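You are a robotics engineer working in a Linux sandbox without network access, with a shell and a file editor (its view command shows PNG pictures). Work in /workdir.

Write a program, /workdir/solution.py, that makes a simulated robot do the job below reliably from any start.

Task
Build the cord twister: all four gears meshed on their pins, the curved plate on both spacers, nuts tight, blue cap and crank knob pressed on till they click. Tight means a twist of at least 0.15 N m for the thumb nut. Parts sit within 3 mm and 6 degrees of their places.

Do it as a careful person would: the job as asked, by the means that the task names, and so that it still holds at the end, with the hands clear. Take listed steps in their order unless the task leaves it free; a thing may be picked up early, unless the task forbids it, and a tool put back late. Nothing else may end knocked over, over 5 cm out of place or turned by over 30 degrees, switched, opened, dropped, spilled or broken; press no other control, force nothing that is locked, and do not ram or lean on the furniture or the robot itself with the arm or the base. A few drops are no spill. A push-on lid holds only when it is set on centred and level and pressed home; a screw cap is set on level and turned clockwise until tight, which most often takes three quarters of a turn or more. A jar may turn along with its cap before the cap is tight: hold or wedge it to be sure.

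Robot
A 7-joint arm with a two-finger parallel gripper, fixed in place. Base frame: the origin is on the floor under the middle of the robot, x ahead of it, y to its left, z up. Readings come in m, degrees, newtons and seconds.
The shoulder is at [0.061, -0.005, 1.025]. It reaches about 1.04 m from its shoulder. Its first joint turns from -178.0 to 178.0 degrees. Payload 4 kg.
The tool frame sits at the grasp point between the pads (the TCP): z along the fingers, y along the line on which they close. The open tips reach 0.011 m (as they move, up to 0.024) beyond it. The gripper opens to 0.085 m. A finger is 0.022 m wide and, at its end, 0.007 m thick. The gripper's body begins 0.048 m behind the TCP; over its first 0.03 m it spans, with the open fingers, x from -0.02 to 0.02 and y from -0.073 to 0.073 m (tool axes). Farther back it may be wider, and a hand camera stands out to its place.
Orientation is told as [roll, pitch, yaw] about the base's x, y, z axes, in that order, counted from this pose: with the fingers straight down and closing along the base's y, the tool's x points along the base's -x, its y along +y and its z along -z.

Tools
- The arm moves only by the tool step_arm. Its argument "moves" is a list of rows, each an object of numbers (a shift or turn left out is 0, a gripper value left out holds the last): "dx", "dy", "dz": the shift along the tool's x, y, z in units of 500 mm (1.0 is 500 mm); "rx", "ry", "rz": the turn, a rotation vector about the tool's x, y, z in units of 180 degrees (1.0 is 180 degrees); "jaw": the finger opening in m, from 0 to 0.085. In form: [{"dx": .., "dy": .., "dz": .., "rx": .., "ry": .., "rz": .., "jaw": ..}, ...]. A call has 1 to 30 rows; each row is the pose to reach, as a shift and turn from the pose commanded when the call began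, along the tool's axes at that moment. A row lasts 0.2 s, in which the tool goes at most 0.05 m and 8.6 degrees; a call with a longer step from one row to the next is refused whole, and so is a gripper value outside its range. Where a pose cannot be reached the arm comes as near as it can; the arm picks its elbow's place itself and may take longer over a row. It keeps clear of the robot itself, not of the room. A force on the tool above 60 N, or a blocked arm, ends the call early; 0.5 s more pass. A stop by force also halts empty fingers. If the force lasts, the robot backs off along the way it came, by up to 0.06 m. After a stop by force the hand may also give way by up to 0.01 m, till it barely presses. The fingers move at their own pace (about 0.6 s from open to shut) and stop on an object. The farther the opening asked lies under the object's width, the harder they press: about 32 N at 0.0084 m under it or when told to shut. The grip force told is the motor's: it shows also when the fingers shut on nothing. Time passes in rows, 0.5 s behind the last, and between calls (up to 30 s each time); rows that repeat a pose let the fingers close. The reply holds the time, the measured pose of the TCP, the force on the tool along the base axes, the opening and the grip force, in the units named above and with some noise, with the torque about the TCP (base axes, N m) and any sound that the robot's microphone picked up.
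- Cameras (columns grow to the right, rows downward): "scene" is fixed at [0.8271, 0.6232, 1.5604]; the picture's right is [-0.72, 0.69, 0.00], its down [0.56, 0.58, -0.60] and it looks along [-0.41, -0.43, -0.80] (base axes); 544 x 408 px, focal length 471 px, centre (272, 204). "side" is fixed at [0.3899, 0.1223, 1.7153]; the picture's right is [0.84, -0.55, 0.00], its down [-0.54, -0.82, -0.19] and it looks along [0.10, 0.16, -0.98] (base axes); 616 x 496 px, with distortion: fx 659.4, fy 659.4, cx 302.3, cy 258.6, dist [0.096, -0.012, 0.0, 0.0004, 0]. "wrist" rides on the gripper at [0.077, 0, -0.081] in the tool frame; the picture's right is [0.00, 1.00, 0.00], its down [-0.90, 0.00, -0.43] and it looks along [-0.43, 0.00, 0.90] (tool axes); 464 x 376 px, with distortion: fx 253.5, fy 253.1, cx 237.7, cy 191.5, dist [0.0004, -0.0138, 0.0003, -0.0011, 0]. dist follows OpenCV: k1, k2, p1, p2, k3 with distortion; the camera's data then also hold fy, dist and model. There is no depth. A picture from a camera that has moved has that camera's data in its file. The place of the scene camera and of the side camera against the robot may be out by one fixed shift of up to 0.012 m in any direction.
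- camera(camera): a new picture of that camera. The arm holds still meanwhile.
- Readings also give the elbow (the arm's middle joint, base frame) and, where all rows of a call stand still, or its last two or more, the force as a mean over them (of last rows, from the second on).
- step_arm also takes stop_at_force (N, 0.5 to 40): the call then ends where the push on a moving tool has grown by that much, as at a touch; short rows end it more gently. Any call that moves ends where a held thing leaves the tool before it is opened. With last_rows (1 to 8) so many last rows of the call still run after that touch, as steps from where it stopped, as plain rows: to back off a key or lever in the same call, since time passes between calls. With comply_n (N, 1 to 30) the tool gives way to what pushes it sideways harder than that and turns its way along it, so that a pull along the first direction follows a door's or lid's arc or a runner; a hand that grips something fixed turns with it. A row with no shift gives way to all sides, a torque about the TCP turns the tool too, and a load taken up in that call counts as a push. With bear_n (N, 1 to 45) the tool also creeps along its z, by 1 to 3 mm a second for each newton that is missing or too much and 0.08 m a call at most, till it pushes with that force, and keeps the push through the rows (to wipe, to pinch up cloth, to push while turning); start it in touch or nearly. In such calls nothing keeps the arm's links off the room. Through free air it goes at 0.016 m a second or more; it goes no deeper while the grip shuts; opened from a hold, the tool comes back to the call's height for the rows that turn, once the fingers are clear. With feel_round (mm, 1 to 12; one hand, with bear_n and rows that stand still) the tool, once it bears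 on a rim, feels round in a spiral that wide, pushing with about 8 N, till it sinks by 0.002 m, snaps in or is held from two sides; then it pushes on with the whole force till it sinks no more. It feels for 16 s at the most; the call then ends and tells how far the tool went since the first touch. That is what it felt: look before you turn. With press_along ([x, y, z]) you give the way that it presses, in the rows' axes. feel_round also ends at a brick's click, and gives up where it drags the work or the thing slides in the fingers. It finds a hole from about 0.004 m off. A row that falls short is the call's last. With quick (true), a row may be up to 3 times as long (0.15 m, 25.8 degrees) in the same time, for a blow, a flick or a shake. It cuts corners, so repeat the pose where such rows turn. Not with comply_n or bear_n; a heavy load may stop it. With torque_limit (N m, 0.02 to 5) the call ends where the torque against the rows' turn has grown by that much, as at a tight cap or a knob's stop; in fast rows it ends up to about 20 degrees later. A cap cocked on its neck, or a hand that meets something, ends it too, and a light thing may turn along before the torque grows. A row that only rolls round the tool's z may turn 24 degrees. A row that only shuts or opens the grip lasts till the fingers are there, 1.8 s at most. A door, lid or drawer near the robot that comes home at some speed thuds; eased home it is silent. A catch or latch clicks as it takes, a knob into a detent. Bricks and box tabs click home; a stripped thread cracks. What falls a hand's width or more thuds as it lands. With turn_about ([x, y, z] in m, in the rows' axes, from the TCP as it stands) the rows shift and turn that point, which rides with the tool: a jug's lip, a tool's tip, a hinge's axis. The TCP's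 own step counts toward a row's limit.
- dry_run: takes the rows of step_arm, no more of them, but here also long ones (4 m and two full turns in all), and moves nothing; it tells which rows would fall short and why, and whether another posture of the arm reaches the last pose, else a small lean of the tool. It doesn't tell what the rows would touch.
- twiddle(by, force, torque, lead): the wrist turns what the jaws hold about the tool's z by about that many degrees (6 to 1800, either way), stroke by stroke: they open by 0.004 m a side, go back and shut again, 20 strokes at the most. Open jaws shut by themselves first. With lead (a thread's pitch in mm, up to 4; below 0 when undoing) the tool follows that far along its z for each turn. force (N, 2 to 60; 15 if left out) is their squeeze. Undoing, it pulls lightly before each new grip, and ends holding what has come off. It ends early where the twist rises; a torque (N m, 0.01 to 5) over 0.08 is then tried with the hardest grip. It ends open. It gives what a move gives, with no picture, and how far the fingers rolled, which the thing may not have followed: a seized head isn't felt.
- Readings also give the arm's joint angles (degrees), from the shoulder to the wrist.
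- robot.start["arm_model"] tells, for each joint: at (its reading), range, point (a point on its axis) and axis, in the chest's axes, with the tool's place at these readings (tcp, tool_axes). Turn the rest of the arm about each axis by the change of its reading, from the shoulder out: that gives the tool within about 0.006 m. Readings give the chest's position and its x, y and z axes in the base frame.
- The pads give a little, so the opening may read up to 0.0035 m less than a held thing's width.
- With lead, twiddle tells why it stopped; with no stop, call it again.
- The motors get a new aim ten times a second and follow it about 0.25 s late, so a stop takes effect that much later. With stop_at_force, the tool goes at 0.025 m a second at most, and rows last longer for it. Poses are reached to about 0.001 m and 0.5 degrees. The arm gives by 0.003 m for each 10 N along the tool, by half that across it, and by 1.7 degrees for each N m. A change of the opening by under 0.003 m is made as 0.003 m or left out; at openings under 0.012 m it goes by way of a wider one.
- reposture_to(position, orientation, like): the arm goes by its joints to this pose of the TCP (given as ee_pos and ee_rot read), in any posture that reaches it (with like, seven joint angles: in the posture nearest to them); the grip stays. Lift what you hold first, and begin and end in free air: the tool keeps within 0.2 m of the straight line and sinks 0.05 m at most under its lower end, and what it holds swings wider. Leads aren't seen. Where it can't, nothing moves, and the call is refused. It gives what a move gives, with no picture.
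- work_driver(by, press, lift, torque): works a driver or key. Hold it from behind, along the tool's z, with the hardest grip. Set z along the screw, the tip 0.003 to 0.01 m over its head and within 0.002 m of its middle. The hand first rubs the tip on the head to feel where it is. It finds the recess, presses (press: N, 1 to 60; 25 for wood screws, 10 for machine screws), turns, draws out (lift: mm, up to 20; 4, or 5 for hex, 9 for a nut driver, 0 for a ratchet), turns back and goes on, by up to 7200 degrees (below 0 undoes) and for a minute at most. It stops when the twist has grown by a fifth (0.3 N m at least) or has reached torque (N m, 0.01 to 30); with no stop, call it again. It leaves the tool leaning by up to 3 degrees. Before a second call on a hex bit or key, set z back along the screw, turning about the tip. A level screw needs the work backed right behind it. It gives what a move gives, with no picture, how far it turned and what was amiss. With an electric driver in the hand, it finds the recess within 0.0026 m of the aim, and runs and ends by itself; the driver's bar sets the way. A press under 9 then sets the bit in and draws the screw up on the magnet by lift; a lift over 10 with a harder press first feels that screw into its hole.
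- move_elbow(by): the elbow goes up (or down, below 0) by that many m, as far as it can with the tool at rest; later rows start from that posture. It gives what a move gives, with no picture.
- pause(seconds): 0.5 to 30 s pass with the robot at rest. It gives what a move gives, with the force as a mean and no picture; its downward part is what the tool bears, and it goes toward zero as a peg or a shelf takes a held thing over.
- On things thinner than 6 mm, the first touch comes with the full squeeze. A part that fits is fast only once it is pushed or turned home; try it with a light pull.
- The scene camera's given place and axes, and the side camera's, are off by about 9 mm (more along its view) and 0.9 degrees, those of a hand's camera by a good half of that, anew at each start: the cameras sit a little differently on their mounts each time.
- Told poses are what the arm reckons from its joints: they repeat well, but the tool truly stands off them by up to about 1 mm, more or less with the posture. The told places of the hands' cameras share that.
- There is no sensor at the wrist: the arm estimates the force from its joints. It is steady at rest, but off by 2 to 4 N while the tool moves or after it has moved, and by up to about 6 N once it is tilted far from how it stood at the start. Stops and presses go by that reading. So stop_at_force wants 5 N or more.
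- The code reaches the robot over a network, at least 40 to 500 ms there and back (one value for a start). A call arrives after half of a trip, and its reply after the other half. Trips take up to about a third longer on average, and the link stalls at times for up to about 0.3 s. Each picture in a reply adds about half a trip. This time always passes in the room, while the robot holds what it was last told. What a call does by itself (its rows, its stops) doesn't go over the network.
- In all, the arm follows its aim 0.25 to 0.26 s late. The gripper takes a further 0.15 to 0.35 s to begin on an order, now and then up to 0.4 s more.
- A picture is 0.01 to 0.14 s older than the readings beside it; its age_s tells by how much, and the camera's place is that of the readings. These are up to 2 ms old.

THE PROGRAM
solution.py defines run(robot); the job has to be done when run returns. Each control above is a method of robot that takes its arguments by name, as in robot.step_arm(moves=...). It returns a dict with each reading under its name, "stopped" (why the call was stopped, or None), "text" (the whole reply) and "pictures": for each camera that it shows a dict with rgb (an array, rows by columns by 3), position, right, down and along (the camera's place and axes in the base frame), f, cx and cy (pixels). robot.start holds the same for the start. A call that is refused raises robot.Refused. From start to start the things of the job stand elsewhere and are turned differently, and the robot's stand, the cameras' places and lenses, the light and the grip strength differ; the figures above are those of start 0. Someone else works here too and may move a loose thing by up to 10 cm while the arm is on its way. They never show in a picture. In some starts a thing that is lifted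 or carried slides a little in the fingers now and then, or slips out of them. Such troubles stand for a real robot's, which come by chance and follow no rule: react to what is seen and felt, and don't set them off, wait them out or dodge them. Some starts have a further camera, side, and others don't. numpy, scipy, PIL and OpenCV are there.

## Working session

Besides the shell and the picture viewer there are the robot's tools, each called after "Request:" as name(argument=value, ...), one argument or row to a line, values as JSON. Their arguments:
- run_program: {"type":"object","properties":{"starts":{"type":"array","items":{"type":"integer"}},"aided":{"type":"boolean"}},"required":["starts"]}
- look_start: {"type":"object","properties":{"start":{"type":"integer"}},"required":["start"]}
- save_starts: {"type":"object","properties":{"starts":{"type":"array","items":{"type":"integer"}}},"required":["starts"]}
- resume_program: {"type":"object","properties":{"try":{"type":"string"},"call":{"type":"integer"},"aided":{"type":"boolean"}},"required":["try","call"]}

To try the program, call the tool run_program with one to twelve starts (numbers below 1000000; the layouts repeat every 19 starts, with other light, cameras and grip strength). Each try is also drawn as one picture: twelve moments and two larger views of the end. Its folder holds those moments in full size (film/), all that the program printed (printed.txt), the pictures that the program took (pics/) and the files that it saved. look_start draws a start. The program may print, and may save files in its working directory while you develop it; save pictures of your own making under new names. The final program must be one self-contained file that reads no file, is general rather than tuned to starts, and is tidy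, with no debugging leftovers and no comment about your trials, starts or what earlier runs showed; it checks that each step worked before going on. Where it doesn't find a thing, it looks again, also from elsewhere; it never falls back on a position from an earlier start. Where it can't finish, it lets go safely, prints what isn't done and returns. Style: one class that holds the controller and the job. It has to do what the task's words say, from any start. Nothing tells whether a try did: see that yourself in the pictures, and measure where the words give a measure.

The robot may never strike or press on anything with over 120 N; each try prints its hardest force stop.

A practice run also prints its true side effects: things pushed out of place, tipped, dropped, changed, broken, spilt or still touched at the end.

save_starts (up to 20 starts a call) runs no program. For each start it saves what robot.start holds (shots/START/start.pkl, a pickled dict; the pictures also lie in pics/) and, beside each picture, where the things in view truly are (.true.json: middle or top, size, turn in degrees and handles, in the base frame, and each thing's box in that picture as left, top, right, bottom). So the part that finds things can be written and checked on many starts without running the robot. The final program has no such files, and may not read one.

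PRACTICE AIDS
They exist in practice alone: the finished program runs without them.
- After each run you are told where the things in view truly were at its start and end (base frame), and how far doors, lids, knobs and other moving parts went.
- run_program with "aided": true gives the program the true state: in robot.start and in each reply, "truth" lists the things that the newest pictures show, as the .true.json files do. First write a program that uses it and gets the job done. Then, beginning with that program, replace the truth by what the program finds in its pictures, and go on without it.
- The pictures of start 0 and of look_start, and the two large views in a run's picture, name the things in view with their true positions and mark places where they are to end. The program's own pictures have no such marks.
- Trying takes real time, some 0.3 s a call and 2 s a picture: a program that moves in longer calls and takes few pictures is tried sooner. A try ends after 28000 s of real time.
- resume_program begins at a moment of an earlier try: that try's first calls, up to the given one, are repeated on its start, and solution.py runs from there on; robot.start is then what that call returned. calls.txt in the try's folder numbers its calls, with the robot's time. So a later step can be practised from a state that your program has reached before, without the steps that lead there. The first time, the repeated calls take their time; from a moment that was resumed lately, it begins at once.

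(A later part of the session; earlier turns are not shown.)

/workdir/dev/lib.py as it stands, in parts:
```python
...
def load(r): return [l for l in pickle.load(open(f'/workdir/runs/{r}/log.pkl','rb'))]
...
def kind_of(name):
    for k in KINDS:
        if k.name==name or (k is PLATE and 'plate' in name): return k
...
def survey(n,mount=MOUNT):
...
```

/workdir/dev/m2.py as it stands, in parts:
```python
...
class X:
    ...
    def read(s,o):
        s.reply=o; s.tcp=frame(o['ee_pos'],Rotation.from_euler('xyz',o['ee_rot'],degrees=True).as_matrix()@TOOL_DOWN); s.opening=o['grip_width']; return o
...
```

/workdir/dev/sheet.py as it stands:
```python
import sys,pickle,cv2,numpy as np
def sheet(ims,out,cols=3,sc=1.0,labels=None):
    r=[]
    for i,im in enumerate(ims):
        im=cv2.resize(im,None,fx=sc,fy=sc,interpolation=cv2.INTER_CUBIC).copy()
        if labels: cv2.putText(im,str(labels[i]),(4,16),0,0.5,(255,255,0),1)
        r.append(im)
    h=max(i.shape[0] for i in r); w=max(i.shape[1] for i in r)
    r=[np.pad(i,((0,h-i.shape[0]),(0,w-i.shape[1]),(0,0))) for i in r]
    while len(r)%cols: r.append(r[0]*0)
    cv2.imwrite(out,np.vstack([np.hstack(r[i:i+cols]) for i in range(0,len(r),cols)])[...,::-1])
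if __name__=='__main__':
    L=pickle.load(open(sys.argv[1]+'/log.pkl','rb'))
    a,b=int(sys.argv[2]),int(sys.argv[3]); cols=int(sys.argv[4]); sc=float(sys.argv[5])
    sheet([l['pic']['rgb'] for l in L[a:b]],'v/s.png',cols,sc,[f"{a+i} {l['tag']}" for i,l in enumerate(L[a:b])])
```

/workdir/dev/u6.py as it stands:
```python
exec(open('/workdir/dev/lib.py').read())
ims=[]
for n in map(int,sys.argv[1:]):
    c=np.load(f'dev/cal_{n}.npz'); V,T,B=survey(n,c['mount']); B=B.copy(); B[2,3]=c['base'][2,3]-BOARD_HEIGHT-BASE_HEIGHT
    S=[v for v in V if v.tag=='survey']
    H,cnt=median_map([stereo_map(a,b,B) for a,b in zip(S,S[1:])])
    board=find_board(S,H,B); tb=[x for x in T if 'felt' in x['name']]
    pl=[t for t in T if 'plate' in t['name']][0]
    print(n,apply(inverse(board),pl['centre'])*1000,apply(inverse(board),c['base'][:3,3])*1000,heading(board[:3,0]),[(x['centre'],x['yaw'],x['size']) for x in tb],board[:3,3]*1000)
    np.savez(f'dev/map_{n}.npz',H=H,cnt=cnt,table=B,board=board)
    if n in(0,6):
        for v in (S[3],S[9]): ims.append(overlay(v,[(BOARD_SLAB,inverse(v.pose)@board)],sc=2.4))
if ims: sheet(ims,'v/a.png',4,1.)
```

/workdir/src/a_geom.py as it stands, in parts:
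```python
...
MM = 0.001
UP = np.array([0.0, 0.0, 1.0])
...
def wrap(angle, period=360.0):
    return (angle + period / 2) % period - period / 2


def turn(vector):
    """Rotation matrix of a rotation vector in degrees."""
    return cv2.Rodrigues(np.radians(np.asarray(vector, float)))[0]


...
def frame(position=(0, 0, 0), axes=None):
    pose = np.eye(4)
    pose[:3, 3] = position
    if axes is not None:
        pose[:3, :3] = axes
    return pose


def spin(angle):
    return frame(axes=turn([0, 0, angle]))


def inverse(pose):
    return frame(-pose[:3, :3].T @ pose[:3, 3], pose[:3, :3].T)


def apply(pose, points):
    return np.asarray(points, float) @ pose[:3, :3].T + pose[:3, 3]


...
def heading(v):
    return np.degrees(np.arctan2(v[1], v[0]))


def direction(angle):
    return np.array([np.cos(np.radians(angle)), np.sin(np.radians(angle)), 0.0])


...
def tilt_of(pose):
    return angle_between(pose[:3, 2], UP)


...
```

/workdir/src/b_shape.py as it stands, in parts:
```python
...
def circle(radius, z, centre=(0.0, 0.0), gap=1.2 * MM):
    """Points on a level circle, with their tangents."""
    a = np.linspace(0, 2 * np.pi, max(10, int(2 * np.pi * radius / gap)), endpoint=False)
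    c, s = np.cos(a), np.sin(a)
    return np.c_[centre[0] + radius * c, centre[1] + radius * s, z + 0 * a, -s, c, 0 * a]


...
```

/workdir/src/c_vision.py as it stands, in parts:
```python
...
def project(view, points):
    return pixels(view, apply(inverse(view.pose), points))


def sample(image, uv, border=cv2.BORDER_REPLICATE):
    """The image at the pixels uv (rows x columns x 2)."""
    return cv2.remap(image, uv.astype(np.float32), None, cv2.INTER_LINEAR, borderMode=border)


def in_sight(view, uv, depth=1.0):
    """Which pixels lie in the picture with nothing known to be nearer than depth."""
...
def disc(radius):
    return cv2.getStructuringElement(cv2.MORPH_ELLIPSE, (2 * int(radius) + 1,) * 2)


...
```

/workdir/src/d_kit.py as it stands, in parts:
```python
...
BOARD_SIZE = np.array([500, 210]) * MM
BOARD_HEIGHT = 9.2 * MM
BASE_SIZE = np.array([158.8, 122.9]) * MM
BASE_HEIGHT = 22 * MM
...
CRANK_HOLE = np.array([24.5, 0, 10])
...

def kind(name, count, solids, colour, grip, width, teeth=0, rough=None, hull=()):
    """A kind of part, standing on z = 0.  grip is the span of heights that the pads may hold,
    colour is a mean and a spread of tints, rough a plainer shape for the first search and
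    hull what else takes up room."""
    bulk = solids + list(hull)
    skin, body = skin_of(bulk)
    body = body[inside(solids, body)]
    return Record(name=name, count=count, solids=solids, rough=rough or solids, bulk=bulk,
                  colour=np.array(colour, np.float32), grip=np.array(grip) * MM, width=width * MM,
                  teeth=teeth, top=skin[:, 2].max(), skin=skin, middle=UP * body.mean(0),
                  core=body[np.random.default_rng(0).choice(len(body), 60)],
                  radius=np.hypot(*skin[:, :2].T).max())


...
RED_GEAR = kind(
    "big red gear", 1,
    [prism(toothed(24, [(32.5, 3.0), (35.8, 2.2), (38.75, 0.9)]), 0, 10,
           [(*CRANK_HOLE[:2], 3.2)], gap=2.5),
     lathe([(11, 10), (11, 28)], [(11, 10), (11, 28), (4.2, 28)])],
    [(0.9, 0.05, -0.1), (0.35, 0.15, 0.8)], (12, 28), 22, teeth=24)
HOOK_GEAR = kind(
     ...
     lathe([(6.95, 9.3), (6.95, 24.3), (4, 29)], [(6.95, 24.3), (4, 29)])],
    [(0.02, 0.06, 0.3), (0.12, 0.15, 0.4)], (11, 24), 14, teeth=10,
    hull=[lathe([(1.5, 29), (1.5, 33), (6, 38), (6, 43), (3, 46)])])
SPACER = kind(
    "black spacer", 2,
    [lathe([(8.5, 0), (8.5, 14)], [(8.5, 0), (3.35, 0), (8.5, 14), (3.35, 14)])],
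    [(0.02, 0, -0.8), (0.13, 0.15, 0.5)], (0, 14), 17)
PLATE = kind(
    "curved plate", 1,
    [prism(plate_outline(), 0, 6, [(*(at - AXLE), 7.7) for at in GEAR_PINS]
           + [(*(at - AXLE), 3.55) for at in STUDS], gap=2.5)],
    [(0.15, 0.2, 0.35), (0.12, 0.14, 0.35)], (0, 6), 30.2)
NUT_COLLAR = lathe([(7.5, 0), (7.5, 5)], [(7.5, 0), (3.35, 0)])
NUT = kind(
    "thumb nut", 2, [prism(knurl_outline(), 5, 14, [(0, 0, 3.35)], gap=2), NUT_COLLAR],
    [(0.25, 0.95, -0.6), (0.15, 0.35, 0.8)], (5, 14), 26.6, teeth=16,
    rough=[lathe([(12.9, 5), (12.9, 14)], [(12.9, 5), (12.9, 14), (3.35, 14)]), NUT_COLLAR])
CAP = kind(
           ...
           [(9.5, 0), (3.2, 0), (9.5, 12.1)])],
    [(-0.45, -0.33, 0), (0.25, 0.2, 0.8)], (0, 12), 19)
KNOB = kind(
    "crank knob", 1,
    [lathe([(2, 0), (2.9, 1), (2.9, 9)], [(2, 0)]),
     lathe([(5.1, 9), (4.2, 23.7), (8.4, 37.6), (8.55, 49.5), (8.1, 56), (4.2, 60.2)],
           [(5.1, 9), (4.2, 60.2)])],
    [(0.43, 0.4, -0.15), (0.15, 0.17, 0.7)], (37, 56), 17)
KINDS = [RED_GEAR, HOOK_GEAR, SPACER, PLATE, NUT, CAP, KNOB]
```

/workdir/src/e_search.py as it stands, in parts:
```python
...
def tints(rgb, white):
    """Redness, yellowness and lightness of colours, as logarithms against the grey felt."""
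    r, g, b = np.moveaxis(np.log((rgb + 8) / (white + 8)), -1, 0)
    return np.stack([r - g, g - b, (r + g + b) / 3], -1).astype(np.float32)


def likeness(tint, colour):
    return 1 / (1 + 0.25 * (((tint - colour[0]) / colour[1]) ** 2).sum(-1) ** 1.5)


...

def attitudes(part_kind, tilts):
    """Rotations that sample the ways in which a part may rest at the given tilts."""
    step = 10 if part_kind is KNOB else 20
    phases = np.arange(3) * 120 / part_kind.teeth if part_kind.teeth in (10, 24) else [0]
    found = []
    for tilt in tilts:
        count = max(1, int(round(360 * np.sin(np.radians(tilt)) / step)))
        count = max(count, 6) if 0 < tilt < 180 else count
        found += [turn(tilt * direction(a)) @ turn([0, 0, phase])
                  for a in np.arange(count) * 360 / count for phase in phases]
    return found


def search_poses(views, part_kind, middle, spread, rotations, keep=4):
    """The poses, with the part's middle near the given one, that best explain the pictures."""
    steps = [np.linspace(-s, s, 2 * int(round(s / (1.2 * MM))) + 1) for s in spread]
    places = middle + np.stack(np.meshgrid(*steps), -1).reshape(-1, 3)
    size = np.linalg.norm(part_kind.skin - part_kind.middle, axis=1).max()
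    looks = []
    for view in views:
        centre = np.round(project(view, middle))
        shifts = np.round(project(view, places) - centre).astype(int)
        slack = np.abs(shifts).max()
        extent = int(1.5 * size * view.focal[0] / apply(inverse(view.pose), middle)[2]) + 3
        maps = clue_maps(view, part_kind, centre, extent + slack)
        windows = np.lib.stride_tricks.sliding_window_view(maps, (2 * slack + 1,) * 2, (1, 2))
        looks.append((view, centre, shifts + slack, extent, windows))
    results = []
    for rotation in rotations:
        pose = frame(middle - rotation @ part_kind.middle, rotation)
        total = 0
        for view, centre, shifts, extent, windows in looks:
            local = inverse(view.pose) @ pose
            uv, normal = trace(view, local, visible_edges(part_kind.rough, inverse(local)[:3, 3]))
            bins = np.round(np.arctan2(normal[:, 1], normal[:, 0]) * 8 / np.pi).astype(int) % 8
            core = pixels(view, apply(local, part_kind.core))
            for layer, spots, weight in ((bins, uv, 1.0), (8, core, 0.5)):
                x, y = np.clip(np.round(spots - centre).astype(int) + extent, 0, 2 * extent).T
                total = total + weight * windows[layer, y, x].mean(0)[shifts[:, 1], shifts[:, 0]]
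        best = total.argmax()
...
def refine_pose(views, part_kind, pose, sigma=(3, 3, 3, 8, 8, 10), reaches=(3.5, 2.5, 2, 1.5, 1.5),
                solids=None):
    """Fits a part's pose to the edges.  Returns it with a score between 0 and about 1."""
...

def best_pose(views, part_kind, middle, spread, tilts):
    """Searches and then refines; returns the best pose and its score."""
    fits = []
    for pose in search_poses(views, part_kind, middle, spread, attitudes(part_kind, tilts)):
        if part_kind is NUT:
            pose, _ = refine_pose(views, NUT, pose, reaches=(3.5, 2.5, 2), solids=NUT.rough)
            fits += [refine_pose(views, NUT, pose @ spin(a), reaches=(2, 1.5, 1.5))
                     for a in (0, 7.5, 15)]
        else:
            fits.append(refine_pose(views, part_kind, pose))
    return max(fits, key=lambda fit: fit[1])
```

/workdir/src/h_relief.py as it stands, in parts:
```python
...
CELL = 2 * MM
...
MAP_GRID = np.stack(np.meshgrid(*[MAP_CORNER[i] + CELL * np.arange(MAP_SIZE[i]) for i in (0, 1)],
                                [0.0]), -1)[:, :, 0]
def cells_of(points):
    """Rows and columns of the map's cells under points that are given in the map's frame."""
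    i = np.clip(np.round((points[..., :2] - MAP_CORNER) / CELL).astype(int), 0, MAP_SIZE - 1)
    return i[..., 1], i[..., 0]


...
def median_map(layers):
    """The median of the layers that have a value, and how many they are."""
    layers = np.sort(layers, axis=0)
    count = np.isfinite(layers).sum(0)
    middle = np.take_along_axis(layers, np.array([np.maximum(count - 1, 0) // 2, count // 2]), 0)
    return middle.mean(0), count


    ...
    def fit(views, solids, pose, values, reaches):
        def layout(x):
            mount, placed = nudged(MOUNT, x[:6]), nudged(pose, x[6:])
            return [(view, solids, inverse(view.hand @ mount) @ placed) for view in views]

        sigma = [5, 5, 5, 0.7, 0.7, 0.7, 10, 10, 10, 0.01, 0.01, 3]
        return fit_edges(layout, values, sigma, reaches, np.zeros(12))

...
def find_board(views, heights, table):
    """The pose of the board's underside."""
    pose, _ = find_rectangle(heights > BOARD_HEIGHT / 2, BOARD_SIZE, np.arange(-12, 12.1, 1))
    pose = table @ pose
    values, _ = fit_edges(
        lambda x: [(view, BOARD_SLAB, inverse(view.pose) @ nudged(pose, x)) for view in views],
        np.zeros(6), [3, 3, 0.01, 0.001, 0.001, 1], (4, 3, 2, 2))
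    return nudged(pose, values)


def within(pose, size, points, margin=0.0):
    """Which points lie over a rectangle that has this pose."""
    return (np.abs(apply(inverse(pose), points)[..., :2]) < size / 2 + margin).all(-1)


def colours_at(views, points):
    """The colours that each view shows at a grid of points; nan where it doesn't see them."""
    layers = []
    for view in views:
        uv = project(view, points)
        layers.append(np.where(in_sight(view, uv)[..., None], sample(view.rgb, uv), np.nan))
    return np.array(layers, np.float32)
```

View /workdir/v/a.png

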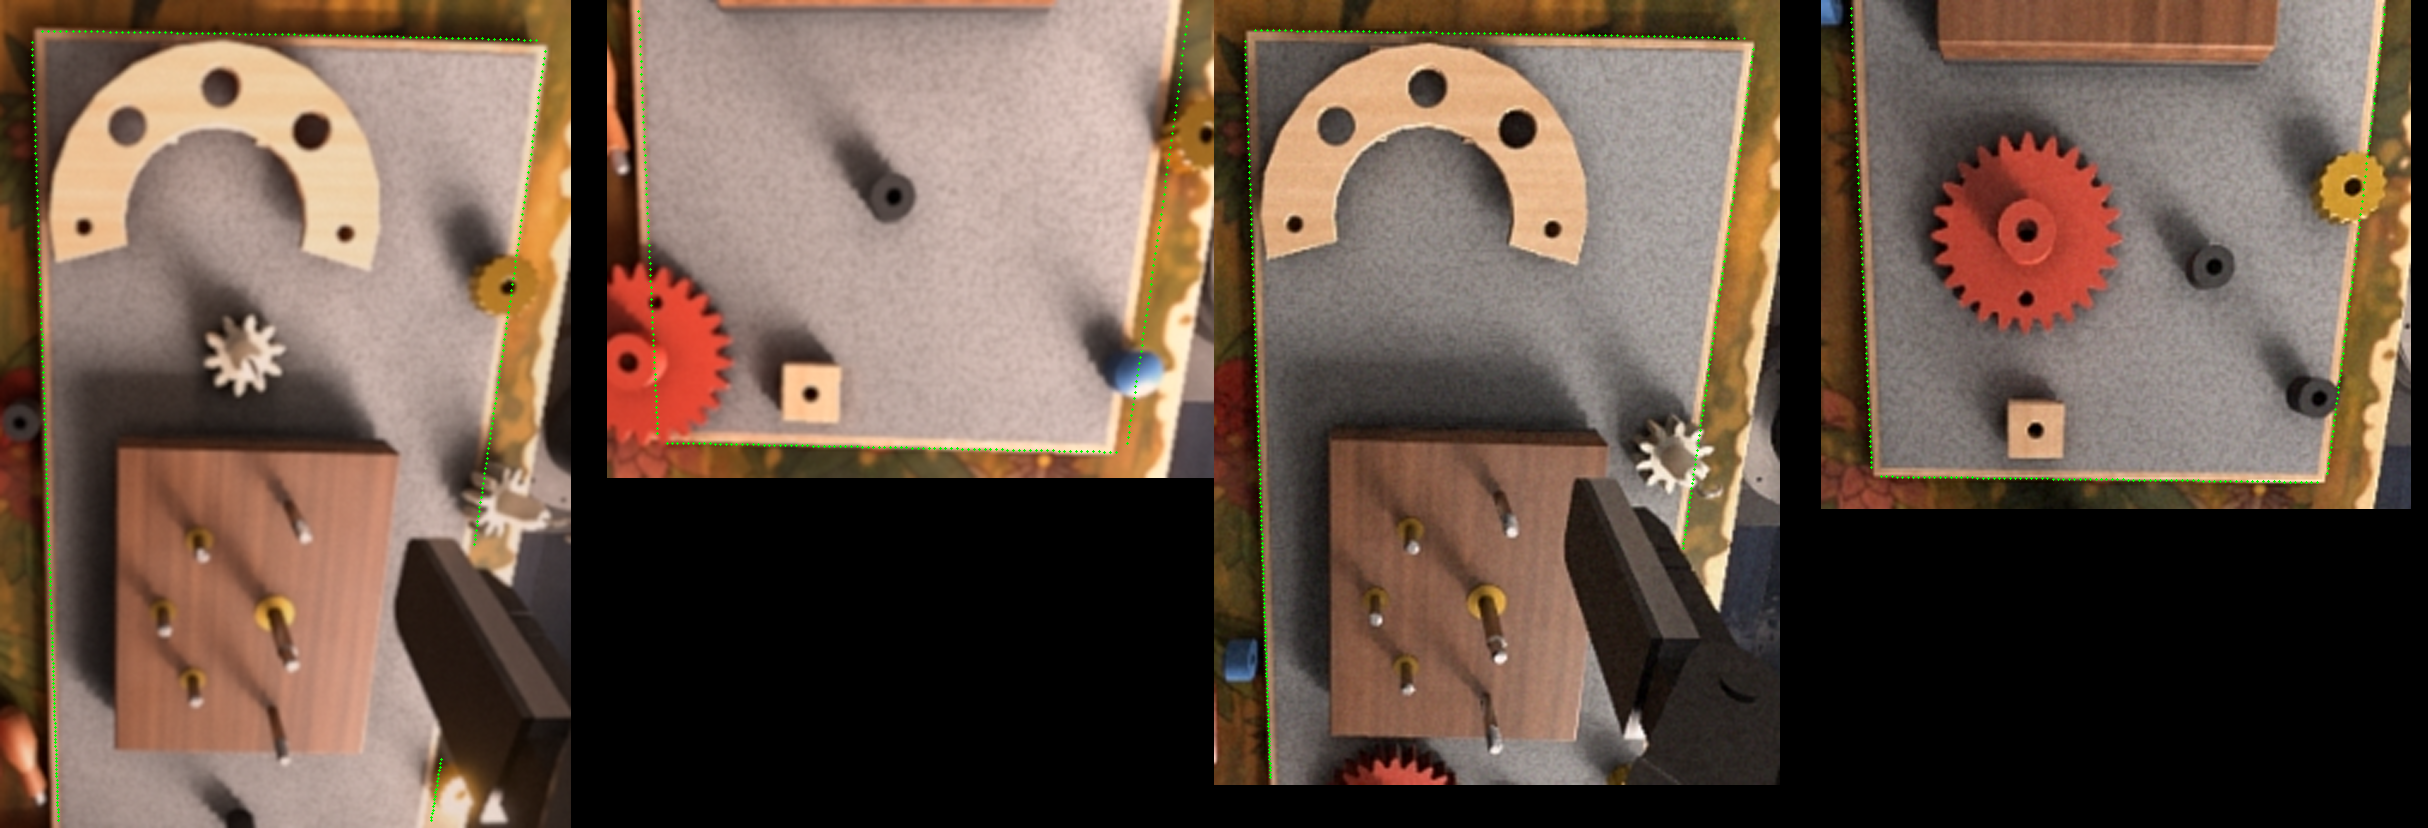

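```bash
cd /workdir && export OMP_NUM_THREADS=1 && sed -i 's/\[3, 3, 0.01, 0.001, 0.001, 1\], (4, 3, 2, 2))/[3, 3, 0.01, 0.001, 0.001, 1], (8, 7, 6, 5, 4, 3, 2, 2))/' src/h_relief.py && (python3 dev/u6.py 0 1 2 3 4 5 6 7 8 9 > v/o1.txt 2>&1 & python3 dev/u6.py 10 11 12 13 14 15 16 17 18 > v/o2.txt 2>&1; wait); cat v/o1.txt v/o2.txt | cut -c1-28 | tr '\n' ' '
cat >> dev/lib.py <<'E'
def mapped(n):
    c=np.load(f'/workdir/dev/cal_{n}.npz'); V,T,B=survey(n,c['mount']); m=np.load(f'/workdir/dev/map_{n}.npz')
    return Record(V=V,S=[v for v in V if v.tag=='survey'],T=[t for t in T if kind_of(t['name'])],base=c['base'],mount=c['mount'],H=m['H'],cnt=m['cnt'],table=m['table'],board=m['board'],all=T)
E
cat > dev/u7.py <<'E'
exec(open('/workdir/dev/lib.py').read())
ims=[]
for n in map(int,sys.argv[1:]):
    d=mapped(n); W=apply(d.table,MAP_GRID); on=within(d.board,BOARD_SIZE,W); ground=on*BOARD_HEIGHT
    z=np.clip(np.nan_to_num(d.H)-MM,ground+7*MM,ground+25*MM)
    C,cn=median_map(colours_at(d.S,W+z[...,None]*UP))
    felt=within(d.board,BOARD_SIZE,W,-.01)&(np.abs(d.H-BOARD_HEIGHT)<3*MM); white=np.median(C[felt],0); print(n,white)
    np.savez(f'dev/col_{n}.npz',C=C,white=white,ground=ground)
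    im=np.nan_to_num(C).clip(0,255).astype(np.uint8)
    raised=1/(1+np.exp(-(np.nan_to_num(d.H)-ground-4.5*MM)/(1.5*MM)))
    ims.append((im*(.3+.7*raised[...,None])).astype(np.uint8)[::-1][20:250])
sheet(ims[:12],'v/a.png',3,1.3)
E
python3 dev/u7.py 0 1 2 5 6 8 9 10 13 15 16 18 3 4 7 11 12 14 17 | tr '\n' ' '
```

```text
0 [198.3   30.39  20.64] [ 0 1 [198.55  29.75  21.68] [ 0 2 [198.9   29.36  20.7 ] [-0 3 [199.65  30.39  20.37] [-0 4 [199.53  29.47  20.56] [-0 5 [200.71  30.34  20.3 ] [ 0 6 [199.09  29.56  20.14] [-0 7 [199.88  30.58  21.7 ] [-1 8 [199.53  30.37  20.35] [-0 9 [199.4   29.51  21.31] [-0 10 [198.92  30.9   20.67] [- 11 [199.53  30.36  19.78] [- 12 [200.03  29.66  21.15] [  13 [200.2   29.58  20.07] [- 14 [199.79  30.31  20.47] [- 15 [200.16  30.09  20.9 ] [- 16 [201.2   29.34  19.89] [  17 [200.18  29.88  20.57] [- 18 [199.44  31.26  19.92] [- 0 [187.09 164.81 156.84] 1 [154.64 152.88 157.65] 2 [170.12 170.75 176.71] 5 [175.23 175.92 180.62] 6 [142.67 133.73 130.05] 8 [160.15 162.23 171.01] 9 [144.02 139.58 136.08] 10 [147.04 148.49 152.06] 13 [132.65 160.   183.21] 15 [142.42 140.03 133.99] 16 [190.54 180.06 176.03] 18 [195.31 187.08 184.5 ] 3 [172.35 170.76 177.4 ] 4 [123.47 135.13 151.65] 7 [142.89 141.32 144.18] 11 [212.24 199.79 196.3 ] 12 [252.87 236.72 221.5 ] 14 [148.77 148.89 154.91] 17 [157.22 164.56 177.96] 
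```

View /workdir/v/a.png

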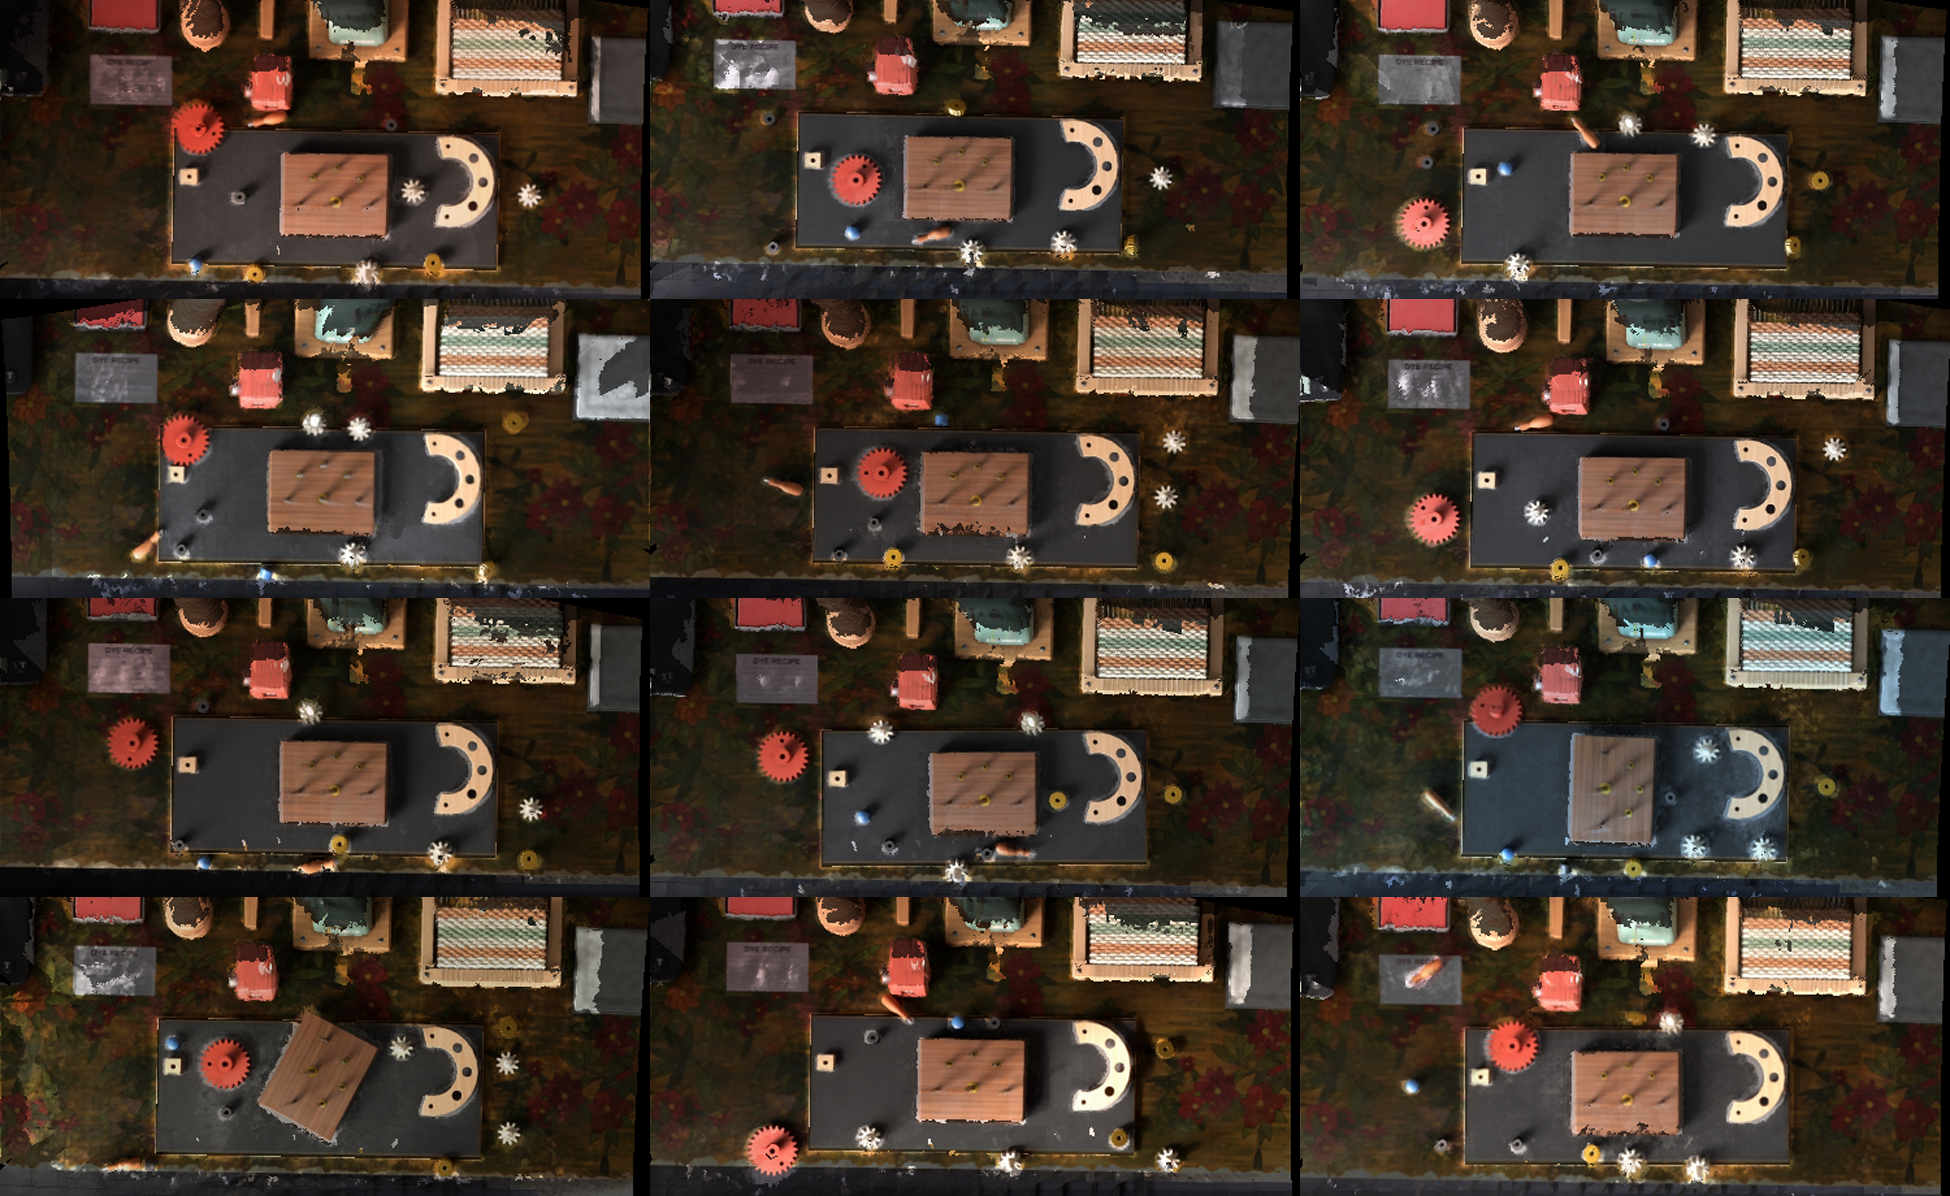

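```bash
cd /workdir && export OMP_NUM_THREADS=1 && cat > src/i_spots.py <<'E'


# ---------------------------------------------------------------- where parts may be

def footprint(part_kind, rotation):
    """A filter that compares what lies within a part's outline with what lies round it."""
    points = (part_kind.skin - part_kind.middle) @ rotation.T
    reach = int(np.abs(points[:, :2]).max() / CELL) + 9
    x, y = np.round(points[:, :2] / CELL).astype(int).T + reach
    filled = np.zeros((2 * reach + 1,) * 2, np.uint8)
    filled[y, x] = 1
    inner = cv2.erode(filled, disc(1))
    ring = cv2.dilate(filled, disc(7)) - cv2.dilate(filled, disc(2))
    return np.float32(inner / inner.sum() - ring / ring.sum())


def likely_spots(part_kind, tint, raised, count):
    """Where the maps look most like this kind of part: (score, point in the map, rotation)."""
    evidence = np.float32(raised * (0.15 + 0.85 * likeness(tint, part_kind.colour)))
    if part_kind is KNOB:
        rotations = [turn([0, 0, yaw]) @ turn([0, 90, 0]) for yaw in range(0, 360, 15)]
    else:
        rotations = [turn([0, 0, yaw]) for yaw in range(0, 360, 4 if part_kind is PLATE else 360)]
    scores = np.array([cv2.filter2D(evidence, -1, footprint(part_kind, rotation))
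                       for rotation in rotations])
    best, score = scores.argmax(0), scores.max(0)
    spots = []
    for _ in range(count):
        at = np.unravel_index(score.argmax(), score.shape)
        spots.append((score[at], MAP_GRID[at], rotations[best[at]]))
        apart = 40 * MM if part_kind is KNOB else 1.6 * part_kind.radius
        score[np.linalg.norm(MAP_GRID - MAP_GRID[at], axis=2) < apart] = -1
    return spots
E
cat > dev/u8.py <<'E'
exec(open('/workdir/dev/lib.py').read())
out={k.name:[] for k in KINDS}
for n in range(19):
    d=mapped(n); c=np.load(f'dev/col_{n}.npz'); tint=np.nan_to_num(tints(c['C'],c['white']),nan=9)
    raised=.1+.9/(1+np.exp(-(np.nan_to_num(d.H)-c['ground']-4*MM)/(1.5*MM)))
    raised[within(d.base,BASE_SIZE,apply(d.table,MAP_GRID),2*MM)]=0
    for K in KINDS:
        T=[t for t in d.T if kind_of(t['name']) is K]; s=''
        for sc,p,R in likely_spots(K,tint,raised,K.count+2):
            w=apply(d.table,p); e=min(np.linalg.norm(w[:2]-t['centre'][:2]) for t in T)*1000
            if K is PLATE: e=abs(e-25.4)
            s+=' %02d'%(sc*100)+('(%d)'%e if e<14 else 'x')
        out[K.name].append('%d:%s%s'%(n,s,'' if len(T)==K.count else '?%d'%len(T)))
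for k,v in out.items(): print(k,' | '.join(v))
E
time python3 dev/u8.py
```

```text
big red gear 0: 60x 53x 49(0) | 1: 72(0) 64x 40x | 2: 65(1) 65x 63x | 3: 64x 57x 57(1) | 4: 72(0) 69x 51x | 5: 66x 48(3) 26x | 6: 68(0) 65x 44x | 7: 67(0) 65x 46x | 8: 71(1) 66x 59x | 9: 67x 56(0) 36x | 10: 64x 61(1) 54x | 11: 63x 55(0) 52x | 12: 51(1) 46x 32x | 13: 67x 52x 51(3) | 14: 72(0) 64x 62x | 15: 62x 62x 59(1) | 16: 61(0) 59x 56x | 17: 71x 56(1) 16x | 18: 60x 59(2) 54x
white hook gear 0: 78(2) 69(3) 67(5) 55x 52x | 1: 76(3) 72(4) 60x 56(3) 53x | 2: 77(8) 74(0) 64(6) 60x 56x | 3: 67(3) 65(7) 56(6) 52x 51x | 4: 78(3) 74(3) 71(2) 65x 61x | 5: 82(1) 79(9) 66(5) 48x 48x | 6: 77(2) 72(0) 70(1) 66x 59x | 7: 77(2) 70x 67x 63(5) 63(7) | 8: 80(1) 70(6) 66(6) 52x 51x | 9: 76(3) 73(7) 63(4) 46x 45x | 10: 76(8) 73(4) 64(3) 58x 43x | 11: 65x 63(7) 61(3) 59(7) 57x | 12: 60(2) 59(4) 50x 50(3) 49x | 13: 65(4) 65x 64(2) 62(6) 56x | 14: 80(2) 76(4) 76(9) 52x 41x | 15: 75(2) 74(3) 66(0) 59x 57x | 16: 63(5) 63(4) 62x 59(3) 52x | 17: 78(2) 76(5) 69(4) 48x 45x | 18: 73(10) 69(7) 65(6) 61x 59x
black spacer 0: 76(2) 75(0) 52x 47x | 1: 80(2) 73x 70(2) 44x | 2: 84(0) 81(0) 80x 76x | 3: 78x 77x 72x 71(1) | 4: 77(1) 69(0) 48x 44x | 5: 70(1) 69(2) 60x 51x | 6: 74(1) 71(0) 54x 46x | 7: 77(0) 71(0) 47x 46x | 8: 77(1) 65x 63(2) 54x | 9: 80(1) 68(0) 57x 54x | 10: 74(3) 67x 64(1) 53x | 11: 75(1) 73(1) 57x 45x | 12: 74(3) 73(2) 55x 52x | 13: 69x 53(5) 49x 48x | 14: 74(3) 70(2) 58x 56x | 15: 70x 68(1) 58(3) 51x | 16: 72(2) 69(3) 54x 51x | 17: 77(1) 73(2) 59x 58x | 18: 80(1) 74(3) 70x 69x
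curved plate 0: 57(3) 27x 24x | 1: 78(1) 34x 25x | 2: 73(0) 28x 26x | 3: 70(0) 28x 23x | 4: 73(0) 30x 26x | 5: 72(0) 31x 24x | 6: 77(0) 31x 29x | 7: 71(1) 32x 31x | 8: 75(0) 27x 27x | 9: 76(0) 30x 26x | 10: 71(0) 28x 24x | 11: 37(0) 26x 20x | 12: 25(0) 17x 15x | 13: 66(1) 30x 25x | 14: 73(0) 28x 27x | 15: 68(0) 27x 25x | 16: 41(1) 27x 20x | 17: 76(0) 29x 24x | 18: 62(0) 27x 23x
thumb nut 0: 76(2) 70(4) 59x 35x | 1: 62(4) 51x 46(5) 42x | 2: 78(2) 66(4) 48x 40x | 3: 76(2) 71(3) 52x 43x | 4: 85(1) 83(0) 47x 37x | 5: 64(0) 52(6) 50x 31x | 6: 74(0) 67(1) 54x 36x | 7: 78(0) 60(3) 47x 39x | 8: 74(1) 68(5) 54x 37x | 9: 71(1) 69(2) 60x 47x | 10: 85(1) 76(3) 54x 40x | 11: 71(2) 69(0) 50x 36x | 12: 77(0) 74(1) 61x 40x | 13: 76(1) 70(3) 53x 36x | 14: 86(0) 84(0) 58x 45x | 15: 73(2) 56x 50(2) 41x | 16: 83(0) 67(0) 57x 34x | 17: 80(2) 62(2) 39x 34x | 18: 70(2) 64(2) 55x 38x
blue hub cap 0: 69(2) 22x 20x | 1: 71(0) 24x 21x | 2: 75(1) 26x 23x | 3: 76(1) 22x 20x | 4: 73(1) 24x 21x | 5: 64(1) 26x 21x | 6: 83(0) 23x 21x | 7: 80(1) 19x 18x | 8: 72(2) 24x 24x | 9: 72(1) 22x 21x | 10: 71(2) 23x 22x | 11: 70(1) 24x 22x | 12: 69(1) 26x 25x | 13: 63(1) 22x 22x | 14: 80(3) 24x 20x | 15: 76(3) 18x 18x | 16: 77(2) 22x 20x | 17: 83(1) 32x 24x | 18: 74(1) 25x 24x
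crank knob 0: 72x 63x 55x | 1: 73x 67(13) 55x | 2: 74x 62(10) 57x | 3: 76x 63(9) 58x | 4: 81x 73x 68x | 5: 74x 64(8) 58x | 6: 74x 66x 64(11) | 7: 78x 59x 59x | 8: 75x 60x 57x | 9: 81x 64x 62(9) | 10: 78x 62x 56x | 11: 75x 54x 51x | 12: 74x 55x 53x | 13: 75x 61x 59x | 14: 72x 64(8) 59x | 15: 83x 61x 56x | 16: 78x 68x 55x | 17: 78x 63(9) 61x | 18: 69x 64(11) 53x
real	0m19.776s
user	0m19.067s
sys	0m0.667s
```

```bash
cd /workdir && export OMP_NUM_THREADS=1 && python3 - <<'E'
s=open('src/e_search.py').read()
s=s.replace('''def search_poses(views, part_kind, middle, spread, rotations, keep=4):
    """The poses, with the part's middle near the given one, that best explain the pictures."""
    steps = [np.linspace(-s, s, 2 * int(round(s / (1.2 * MM))) + 1) for s in spread]
    places = middle + np.stack(np.meshgrid(*steps), -1).reshape(-1, 3)
    size = np.linalg.norm(part_kind.skin - part_kind.middle, axis=1).max()
''','''def resting(part_kind, spot, rotation):
    """The pose of a part that is turned so, with its middle over a spot on level ground."""
    lowest = (part_kind.skin @ rotation[2]).min()
    return frame(spot - rotation @ part_kind.middle * [1, 1, 0] - lowest * UP, rotation)


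def search_poses(views, part_kind, poses, spread, keep=4):
    """Shifts each pose by up to spread, and keeps those that best explain the pictures."""
    steps = [np.linspace(-s, s, 2 * int(round(s / (1.2 * MM))) + 1) for s in spread]
    middle = np.mean([apply(pose, part_kind.middle) for pose in poses], 0)
    places = middle + np.stack(np.meshgrid(*steps), -1).reshape(-1, 3)
    size = np.linalg.norm(part_kind.skin - part_kind.middle, axis=1).max()
''')
s=s.replace('''    for rotation in rotations:
        pose = frame(middle - rotation @ part_kind.middle, rotation)
        total = 0
''','''    for pose in poses:
        total = 0
''')
s=s.replace('''def attitudes(part_kind, tilts):
    """Rotations that sample the ways in which a part may rest at the given tilts."""
    step = 10 if part_kind is KNOB else 20
    phases = np.arange(3) * 120 / part_kind.teeth if part_kind.teeth in (10, 24) else [0]
    found = []
    for tilt in tilts:
''','''def attitudes(part_kind):
    """Rotations that sample the ways in which a part may rest."""
    step = 10 if part_kind is KNOB else 20
    phases = np.arange(3) * 120 / part_kind.teeth if part_kind.teeth in (10, 24) else [0]
    found = []
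    for tilt in part_kind.tilts:
''')
i=s.index('def best_pose')
s=s[:i]+'''def fit_part(views, part_kind, pose, sigma=(3, 3, 3, 8, 8, 10)):
    """As refine_pose, but it also tries the turns that bring small details into place."""
    if part_kind is NUT:
        pose, _ = refine_pose(views, NUT, pose, sigma, (3.5, 2.5, 2), NUT.rough)
        return max((refine_pose(views, NUT, pose @ spin(a), sigma, (2, 1.5, 1.5))
                    for a in (0, 7.5, 15)), key=lambda fit: fit[1])
    pose, score = refine_pose(views, part_kind, pose, sigma)
    if part_kind is RED_GEAR:
        pose = max((pose @ spin(a) for a in range(0, 360, 15)),
                   key=lambda turned: crank_hole_shade(views, turned))
    return pose, score


def crank_hole_shade(views, gear):
    """How much darker than its rim the place is where this pose has the red gear's crank hole."""
    shades = []
    for view in views:
        rings = [circle(r * MM, CRANK_HOLE[2] * MM, CRANK_HOLE[:2] * MM)[:, :3] for r in (1.5, 5.5)]
        inner, outer = (project(view, apply(gear, ring)) for ring in rings)
        if in_sight(view, outer).all():
            hole, rim = (sample(view.rgb, uv[None])[0, :, 0] + 10 for uv in (inner, outer))
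            shades.append(np.log(np.percentile(rim, 30) / hole.mean()))
    return np.mean(shades or [0])
'''
open('src/e_search.py','w').write(s)
s=open('src/d_kit.py').read()
s=s.replace('''def kind(name, count, solids, colour, grip, width, teeth=0, rough=None, hull=()):
    """A kind of part, standing on z = 0.  grip is the span of heights that the pads may hold,
    colour is a mean and a spread of tints, rough a plainer shape for the first search and
    hull what else takes up room."""''','''def kind(name, count, solids, colour, grip, width, tilts, teeth=0, rough=None, hull=()):
    """A kind of part, standing on z = 0.  colour is a mean and a spread of tints, grip the span
    of heights that the pads may hold, tilts the leans at which it may rest, rough a plainer
    shape for the first search and hull what else takes up room."""''')
s=s.replace("teeth=teeth, top=","tilts=tilts, teeth=teeth, top=").replace("skin=skin, middle=UP * body.mean(0),\n                  core","skin=skin,\n                  middle=UP * body.mean(0), core")
s=s.replace("(12, 28), 22, teeth=24)","(12, 28), 22, (0, 10, 20), teeth=24)").replace("(11, 24), 14, teeth=10,","(11, 24), 14, (0, 20, 40, 75, 105), teeth=10,")
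s=s.replace("(0, 14), 17)","(0, 14), 17, (0, 25, 45, 65, 90))").replace("(0, 6), 30.2)","(0, 6), 30.2, (0, 8))")
s=s.replace("(5, 14), 26.6, teeth=16,","(5, 14), 26.6,\n    (0, 18, 36, 54, 72, 90, 125, 160, 180), teeth=16,").replace("(0, 12), 19)","(0, 12), 19, (0, 25, 50, 70, 90, 125, 160))").replace("(37, 56), 17)","(37, 56), 17, (70, 80, 90, 100))")
open('src/d_kit.py','w').write(s)
s=open('src/i_spots.py').read()
s=s.replace('''def likely_spots(part_kind, tint, raised, count):
    """Where the maps look most like this kind of part: (score, point in the map, rotation)."""
    evidence = np.float32(raised * (0.15 + 0.85 * likeness(tint, part_kind.colour)))
''','''def likely_spots(part_kind, tint, rise, count):
    """Where maps of the tints, and of the rise over all that is known, look most like this kind
    of part: (score, point in the map, rotation)."""
    raised = 0.1 + 0.9 / (1 + np.exp((4 * MM - rise) / (1.5 * MM)))
    tallest = max(part_kind.top, 2 * part_kind.radius) if part_kind.width < 20 * MM else 32 * MM
    evidence = raised * (0.15 + 0.85 * likeness(tint, part_kind.colour))
    evidence = np.float32(evidence * (rise < tallest + 8 * MM))
''')
s=s.replace('''    return np.float32(inner / inner.sum() - ring / ring.sum())''','''    return np.float32(inner / inner.sum()), np.float32(ring / ring.sum())''').replace('"""A filter that compares what lies within a part\'s outline with what lies round it."""','"""Filters for the mean within a part\'s outline, and for that in a ring round it."""')
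s=s.replace('''    scores = np.array([cv2.filter2D(evidence, -1, footprint(part_kind, rotation))
                       for rotation in rotations])
    best, score = scores.argmax(0), scores.max(0)
''','''    crowding = np.float32(0.7 * evidence + 0.3 * raised)
    scores = np.array([cv2.filter2D(evidence, -1, inner) - cv2.filter2D(crowding, -1, ring)
                       for inner, ring in (footprint(part_kind, r) for r in rotations)])
    best, score = scores.argmax(0), scores.max(0)
''')
s+='''

def best_views(views, point, count=3):
    """The views that show a point clear of the fingers, and from nearest."""
    margin = np.array([direction(a) for a in range(0, 360, 90)]) * 15 * MM
    seeing = [view for view in views if in_sight(view, project(view, point + margin)).all()]
    return sorted(seeing, key=lambda view: np.linalg.norm(view.pose[:3, 3] - point))[:count]


def identify(views, part_kind, spot, rotation, table, ground, slack=6 * MM):
    """The part that may rest round a spot of the map: its pose and how well it fits."""
    near = ground[np.linalg.norm(MAP_GRID - spot, axis=2) < part_kind.radius + slack]
    low, high = near.min(), near.max() + (8 * MM if part_kind is PLATE else 0)
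    place = apply(table, spot + (low + high) / 2 * UP)
    rotations = attitudes(part_kind)
    if part_kind is PLATE:
        rotations = [r @ table[:3, :3] @ rotation @ turn([0, 0, a])
                     for r in rotations for a in (-3, 0, 3)]
    poses = search_poses(views, part_kind, [resting(part_kind, place, r) for r in rotations],
                         (slack, slack, (high - low) / 2 + MM))
    parts = []
    for pose in poses:
        pose, score = fit_part(views, part_kind, pose)
        skin = apply(inverse(table) @ pose, part_kind.skin)
        sunk = (cv2.erode(ground, disc(1))[cells_of(skin)] - skin[:, 2]).max()
        afloat = (skin[:, 2] - cv2.dilate(ground, disc(1))[cells_of(skin)]).min()
        misfit = max(sunk, afloat - (8 * MM if part_kind is PLATE else 0), 1.5 * MM) - 1.5 * MM
        parts.append(Record(kind=part_kind, pose=pose, score=score - 0.02 * misfit / MM))
    return max(parts, key=lambda part: part.score)
'''
open('src/i_spots.py','w').write(s)
E
cat > dev/u9.py <<'E'
exec(open('/workdir/dev/lib.py').read())
for n in map(int,sys.argv[1:]):
    d=mapped(n); c=np.load(f'dev/col_{n}.npz'); tint=np.nan_to_num(tints(c['C'],c['white']),nan=9); t0=time.time()
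    for v in d.V: v.white=c['white']
    ground=np.float32(c['ground']); ground[within(d.base,BASE_SIZE,apply(d.table,MAP_GRID))]=BOARD_HEIGHT+BASE_HEIGHT
    rise=np.nan_to_num(d.H)-ground; rise[within(d.base,BASE_SIZE,apply(d.table,MAP_GRID),2*MM)]=0
    res=[]
    for K in KINDS:
        T=[t for t in d.T if kind_of(t['name']) is K]
        for sc,p,R in likely_spots(K,tint,rise,K.count+2):
            w=apply(d.table,p+.01*UP); W=best_views(d.S,w)
            if len(W)<2 or sc<.2: continue
            part=identify(W,K,p,R,d.table,ground)
            ctr=apply(part.pose,[0,.0254,.003] if K is PLATE else [0,0,K.top/2]); t=min(T,key=lambda t:np.linalg.norm(ctr-t['centre']))
            res.append((K.name,sc,part.score,(ctr-t['centre'])*1000,tilt_of(part.pose),t['tilt'],part.pose,wrap(heading(part.pose[:3,0])-t['yaw'])))
    pickle.dump(res,open(f'dev/det_{n}.pkl','wb')); print(n,'%.0fs'%(time.time()-t0),end=' ')
E
cat > dev/u10.py <<'E'
exec(open('/workdir/dev/lib.py').read())
for K in KINDS:
    s=K.name+': '
    for n in range(19):
        s+='|%d'%n
        for nm,sc,ps,e,ti,tt,P,dy in pickle.load(open(f'dev/det_{n}.pkl','rb')):
            if nm!=K.name: continue
            e=np.linalg.norm(e); s+=' %02d/%02d'%(sc*100,ps*100)
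            if e>20: s+='x'
            else:
                if e>2.5: s+='e%d'%e
                if K is SPACER: tt=min(tt,180-tt); ti=min(ti,180-ti)
                if abs(ti-tt)>5: s+='t%d:%d'%(ti,tt)
                if K in(RED_GEAR,PLATE) and abs(dy)>2: s+='y%d'%dy
    print(s)
E
(python3 dev/u9.py 0 1 2 3 4 5 6 7 8 9 > v/o1.txt 2>&1 & python3 dev/u9.py 10 11 12 13 14 15 16 17 18 > v/o2.txt 2>&1; wait); cat v/o1.txt v/o2.txt; echo; python3 dev/u10.py
```

```text
0 8s 1 8s 2 8s 3 8s 4 8s 5 8s 6 8s 7 8s 8 8s 9 8s 10 8s 11 8s 12 8s 13 8s 14 8s 15 8s 16 8s 17 9s 18 9s 
big red gear: |0 45/20x 40/65 27/21x|1 66/81 34/35x|2 57/30x 57/78 24/23x|3 53/29x 49/70 36/24x|4 61/82 47/24x 33/25x|5 38/70 22/29x|6 61/81 39/27x 27/24x|7 55/71 39/27x|8 61/81 50/31x 31/28x|9 46/77 32/23x|10 52/80 49/31x 30/22x|11 47/24x 46/70 31/24x|12 44/63 26/23x|13 46/31x 42/67 22/27x|14 65/66 56/21x 32/24x|15 56/28x 50/76 28/30x|16 51/26x 51/69|17 47/78|18 49/27x 48/65 38/24x
white hook gear: |0 70/74 60/68 60/73 50/42x 50/39x|1 71/83e2 66/74e3 57/40x 49/37x 45/60|2 66/78 66/82 58/41x 57/70 51/43x|3 61/78 57/71 49/65 48/41x 45/41x|4 68/77 64/80 63/83 61/45x 54/31x|5 69/69 67/73 58/66 45/50x 44/25x|6 66/80 64/74 63/45x 63/80 52/41x|7 68/76 65/48x 59/36x 58/57e5t17:0 58/51e18t106:0|8 71/83 67/76 60/74 48/43x 47/46x|9 68/77 64/74 54/74 36/50x|10 66/83 64/76 58/80 55/57x 37/36x|11 60/44x 59/72 58/68 55/67 53/35x|12 54/65 50/51 46/48 46/30x 45/51x|13 60/42x 58/53e6t19:0 56/59e5t16:0 55/66 46/31x|14 71/79 65/70 65/71 48/30x 34/40x|15 64/77 63/83 58/80 55/45x 51/38x|16 61/33x 57/44e3 56/70 55/50e3t5:0 51/37x|17 74/84 70/50e18t103:0 63/76 43/41x 39/33x|18 61/45e6t21:0 59/70e2 58/46x 58/44x 53/40x
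black spacer: |0 72/87 68/83 41/57x|1 72/91e2 65/90 36/54x|2 78/88 73/88 72/65x|3 73/66x 68/51x 65/83t6:0|4 70/93 66/94 37/60x 37/47x|5 66/87 63/89 55/46x 47/36x|6 70/93 68/94 49/49x 36/67x|7 66/86 61/89 39/49x 39/48x|8 70/92 59/68x 59/96 44/71x|9 71/87 59/92 51/58x 48/35x|10 71/98 62/43x 59/89|11 70/97 70/94 53/51x 39/54x|12 72/89e3 67/81e2 42/52x|13 46/64 43/77t5:0 43/52x|14 68/84 63/84 53/62x|15 63/97 61/55x 46/76 46/38x|16 71/92 59/86 47/41x 44/59x|17 71/88 69/98 56/48x 52/37x|18 75/67 71/88 65/59x
curved plate: |0 49/75|1 72/89e3 26/35x 20/05x|2 65/90|3 61/88|4 64/91 20/33x|5 62/83 20/28x|6 69/91 20/38x|7 59/88 20/30x|8 68/92|9 68/87 22/33x 21/02x|10 64/88|11 29/77|12|13 53/83 20/32x|14 63/79|15 59/88|16 35/73|17 68/90 20/42x|18 52/73
thumb nut: |0 70/68 66/71 28/30x 26/26x|1 59/78 43/51e3t13:49 34/36x 29/60x|2 74/86 62/81 30/53x 24/29x|3 67/77 66/86t8:0 32/62x 27/46x|4 78/84 76/86 29/55x 23/42x|5 61/61e2t19:0 46/50e13t121:52 26/30x 23/53x|6 69/85 64/88 31/45x 29/45x|7 69/81 57/77 31/50x|8 68/88 65/81 28/41x 24/42x|9 66/76 66/76e2 39/59x 29/46x|10 75/91t7:0 74/91e2t5:0 31/56x 25/32x|11 66/82 60/78 26/62x 24/39x|12 72/70 69/71t7:0 27/43x 25/42x|13 70/74 65/82e2t8:0 26/50x 26/53x|14 79/75 73/81t8:0 27/40x 26/43x|15 67/80 46/75t8:0 31/37x 30/41x|16 79/81 64/77e2t9:0 27/36x 26/47x|17 75/84 59/72t13:0 27/40x 26/62x|18 60/71e2 58/68 29/47x 28/37x
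blue hub cap: |0 59/79|1 67/90|2 70/85 21/45x|3 68/92t5:0|4 68/86 20/46x|5 53/76 22/16x|6 73/95e2|7 68/93|8 64/88 21/53x|9 63/86|10 66/91|11 66/71 20/53x|12 63/81 20/44x|13 53/81|14 72/88|15 70/87|16 65/85t6:0|17 75/88 29/24x 21/28x|18 67/92 21/48x 20/39x
crank knob: |0 63/57x 52/44x 46/35x|1 68/67x 61/79 50/56x|2 64/58x 52/82 51/55x|3 67/58x 57/81 50/44x|4 69/60x 62/83|5 68/55x 58/70 51/45x|6 64/59x 57/58x 56/89|7 69/58x 52/54x 51/51x|8 67/57x 49/41x 48/46x|9 74/63x 59/58x 54/67|10 71/62x 54/58x 47/44x|11 67/56x 45/35x 41/50x|12 67/56x 48/40x 42/39x|13 68/61x 56/46x 52/44x|14 64/54x 58/68 49/39x|15 75/59x 55/58x 46/66|16 70/58x 63/57x 47/43x|17 72/61x 56/59x 54/79|18 59/47x 58/71 44/36x
```

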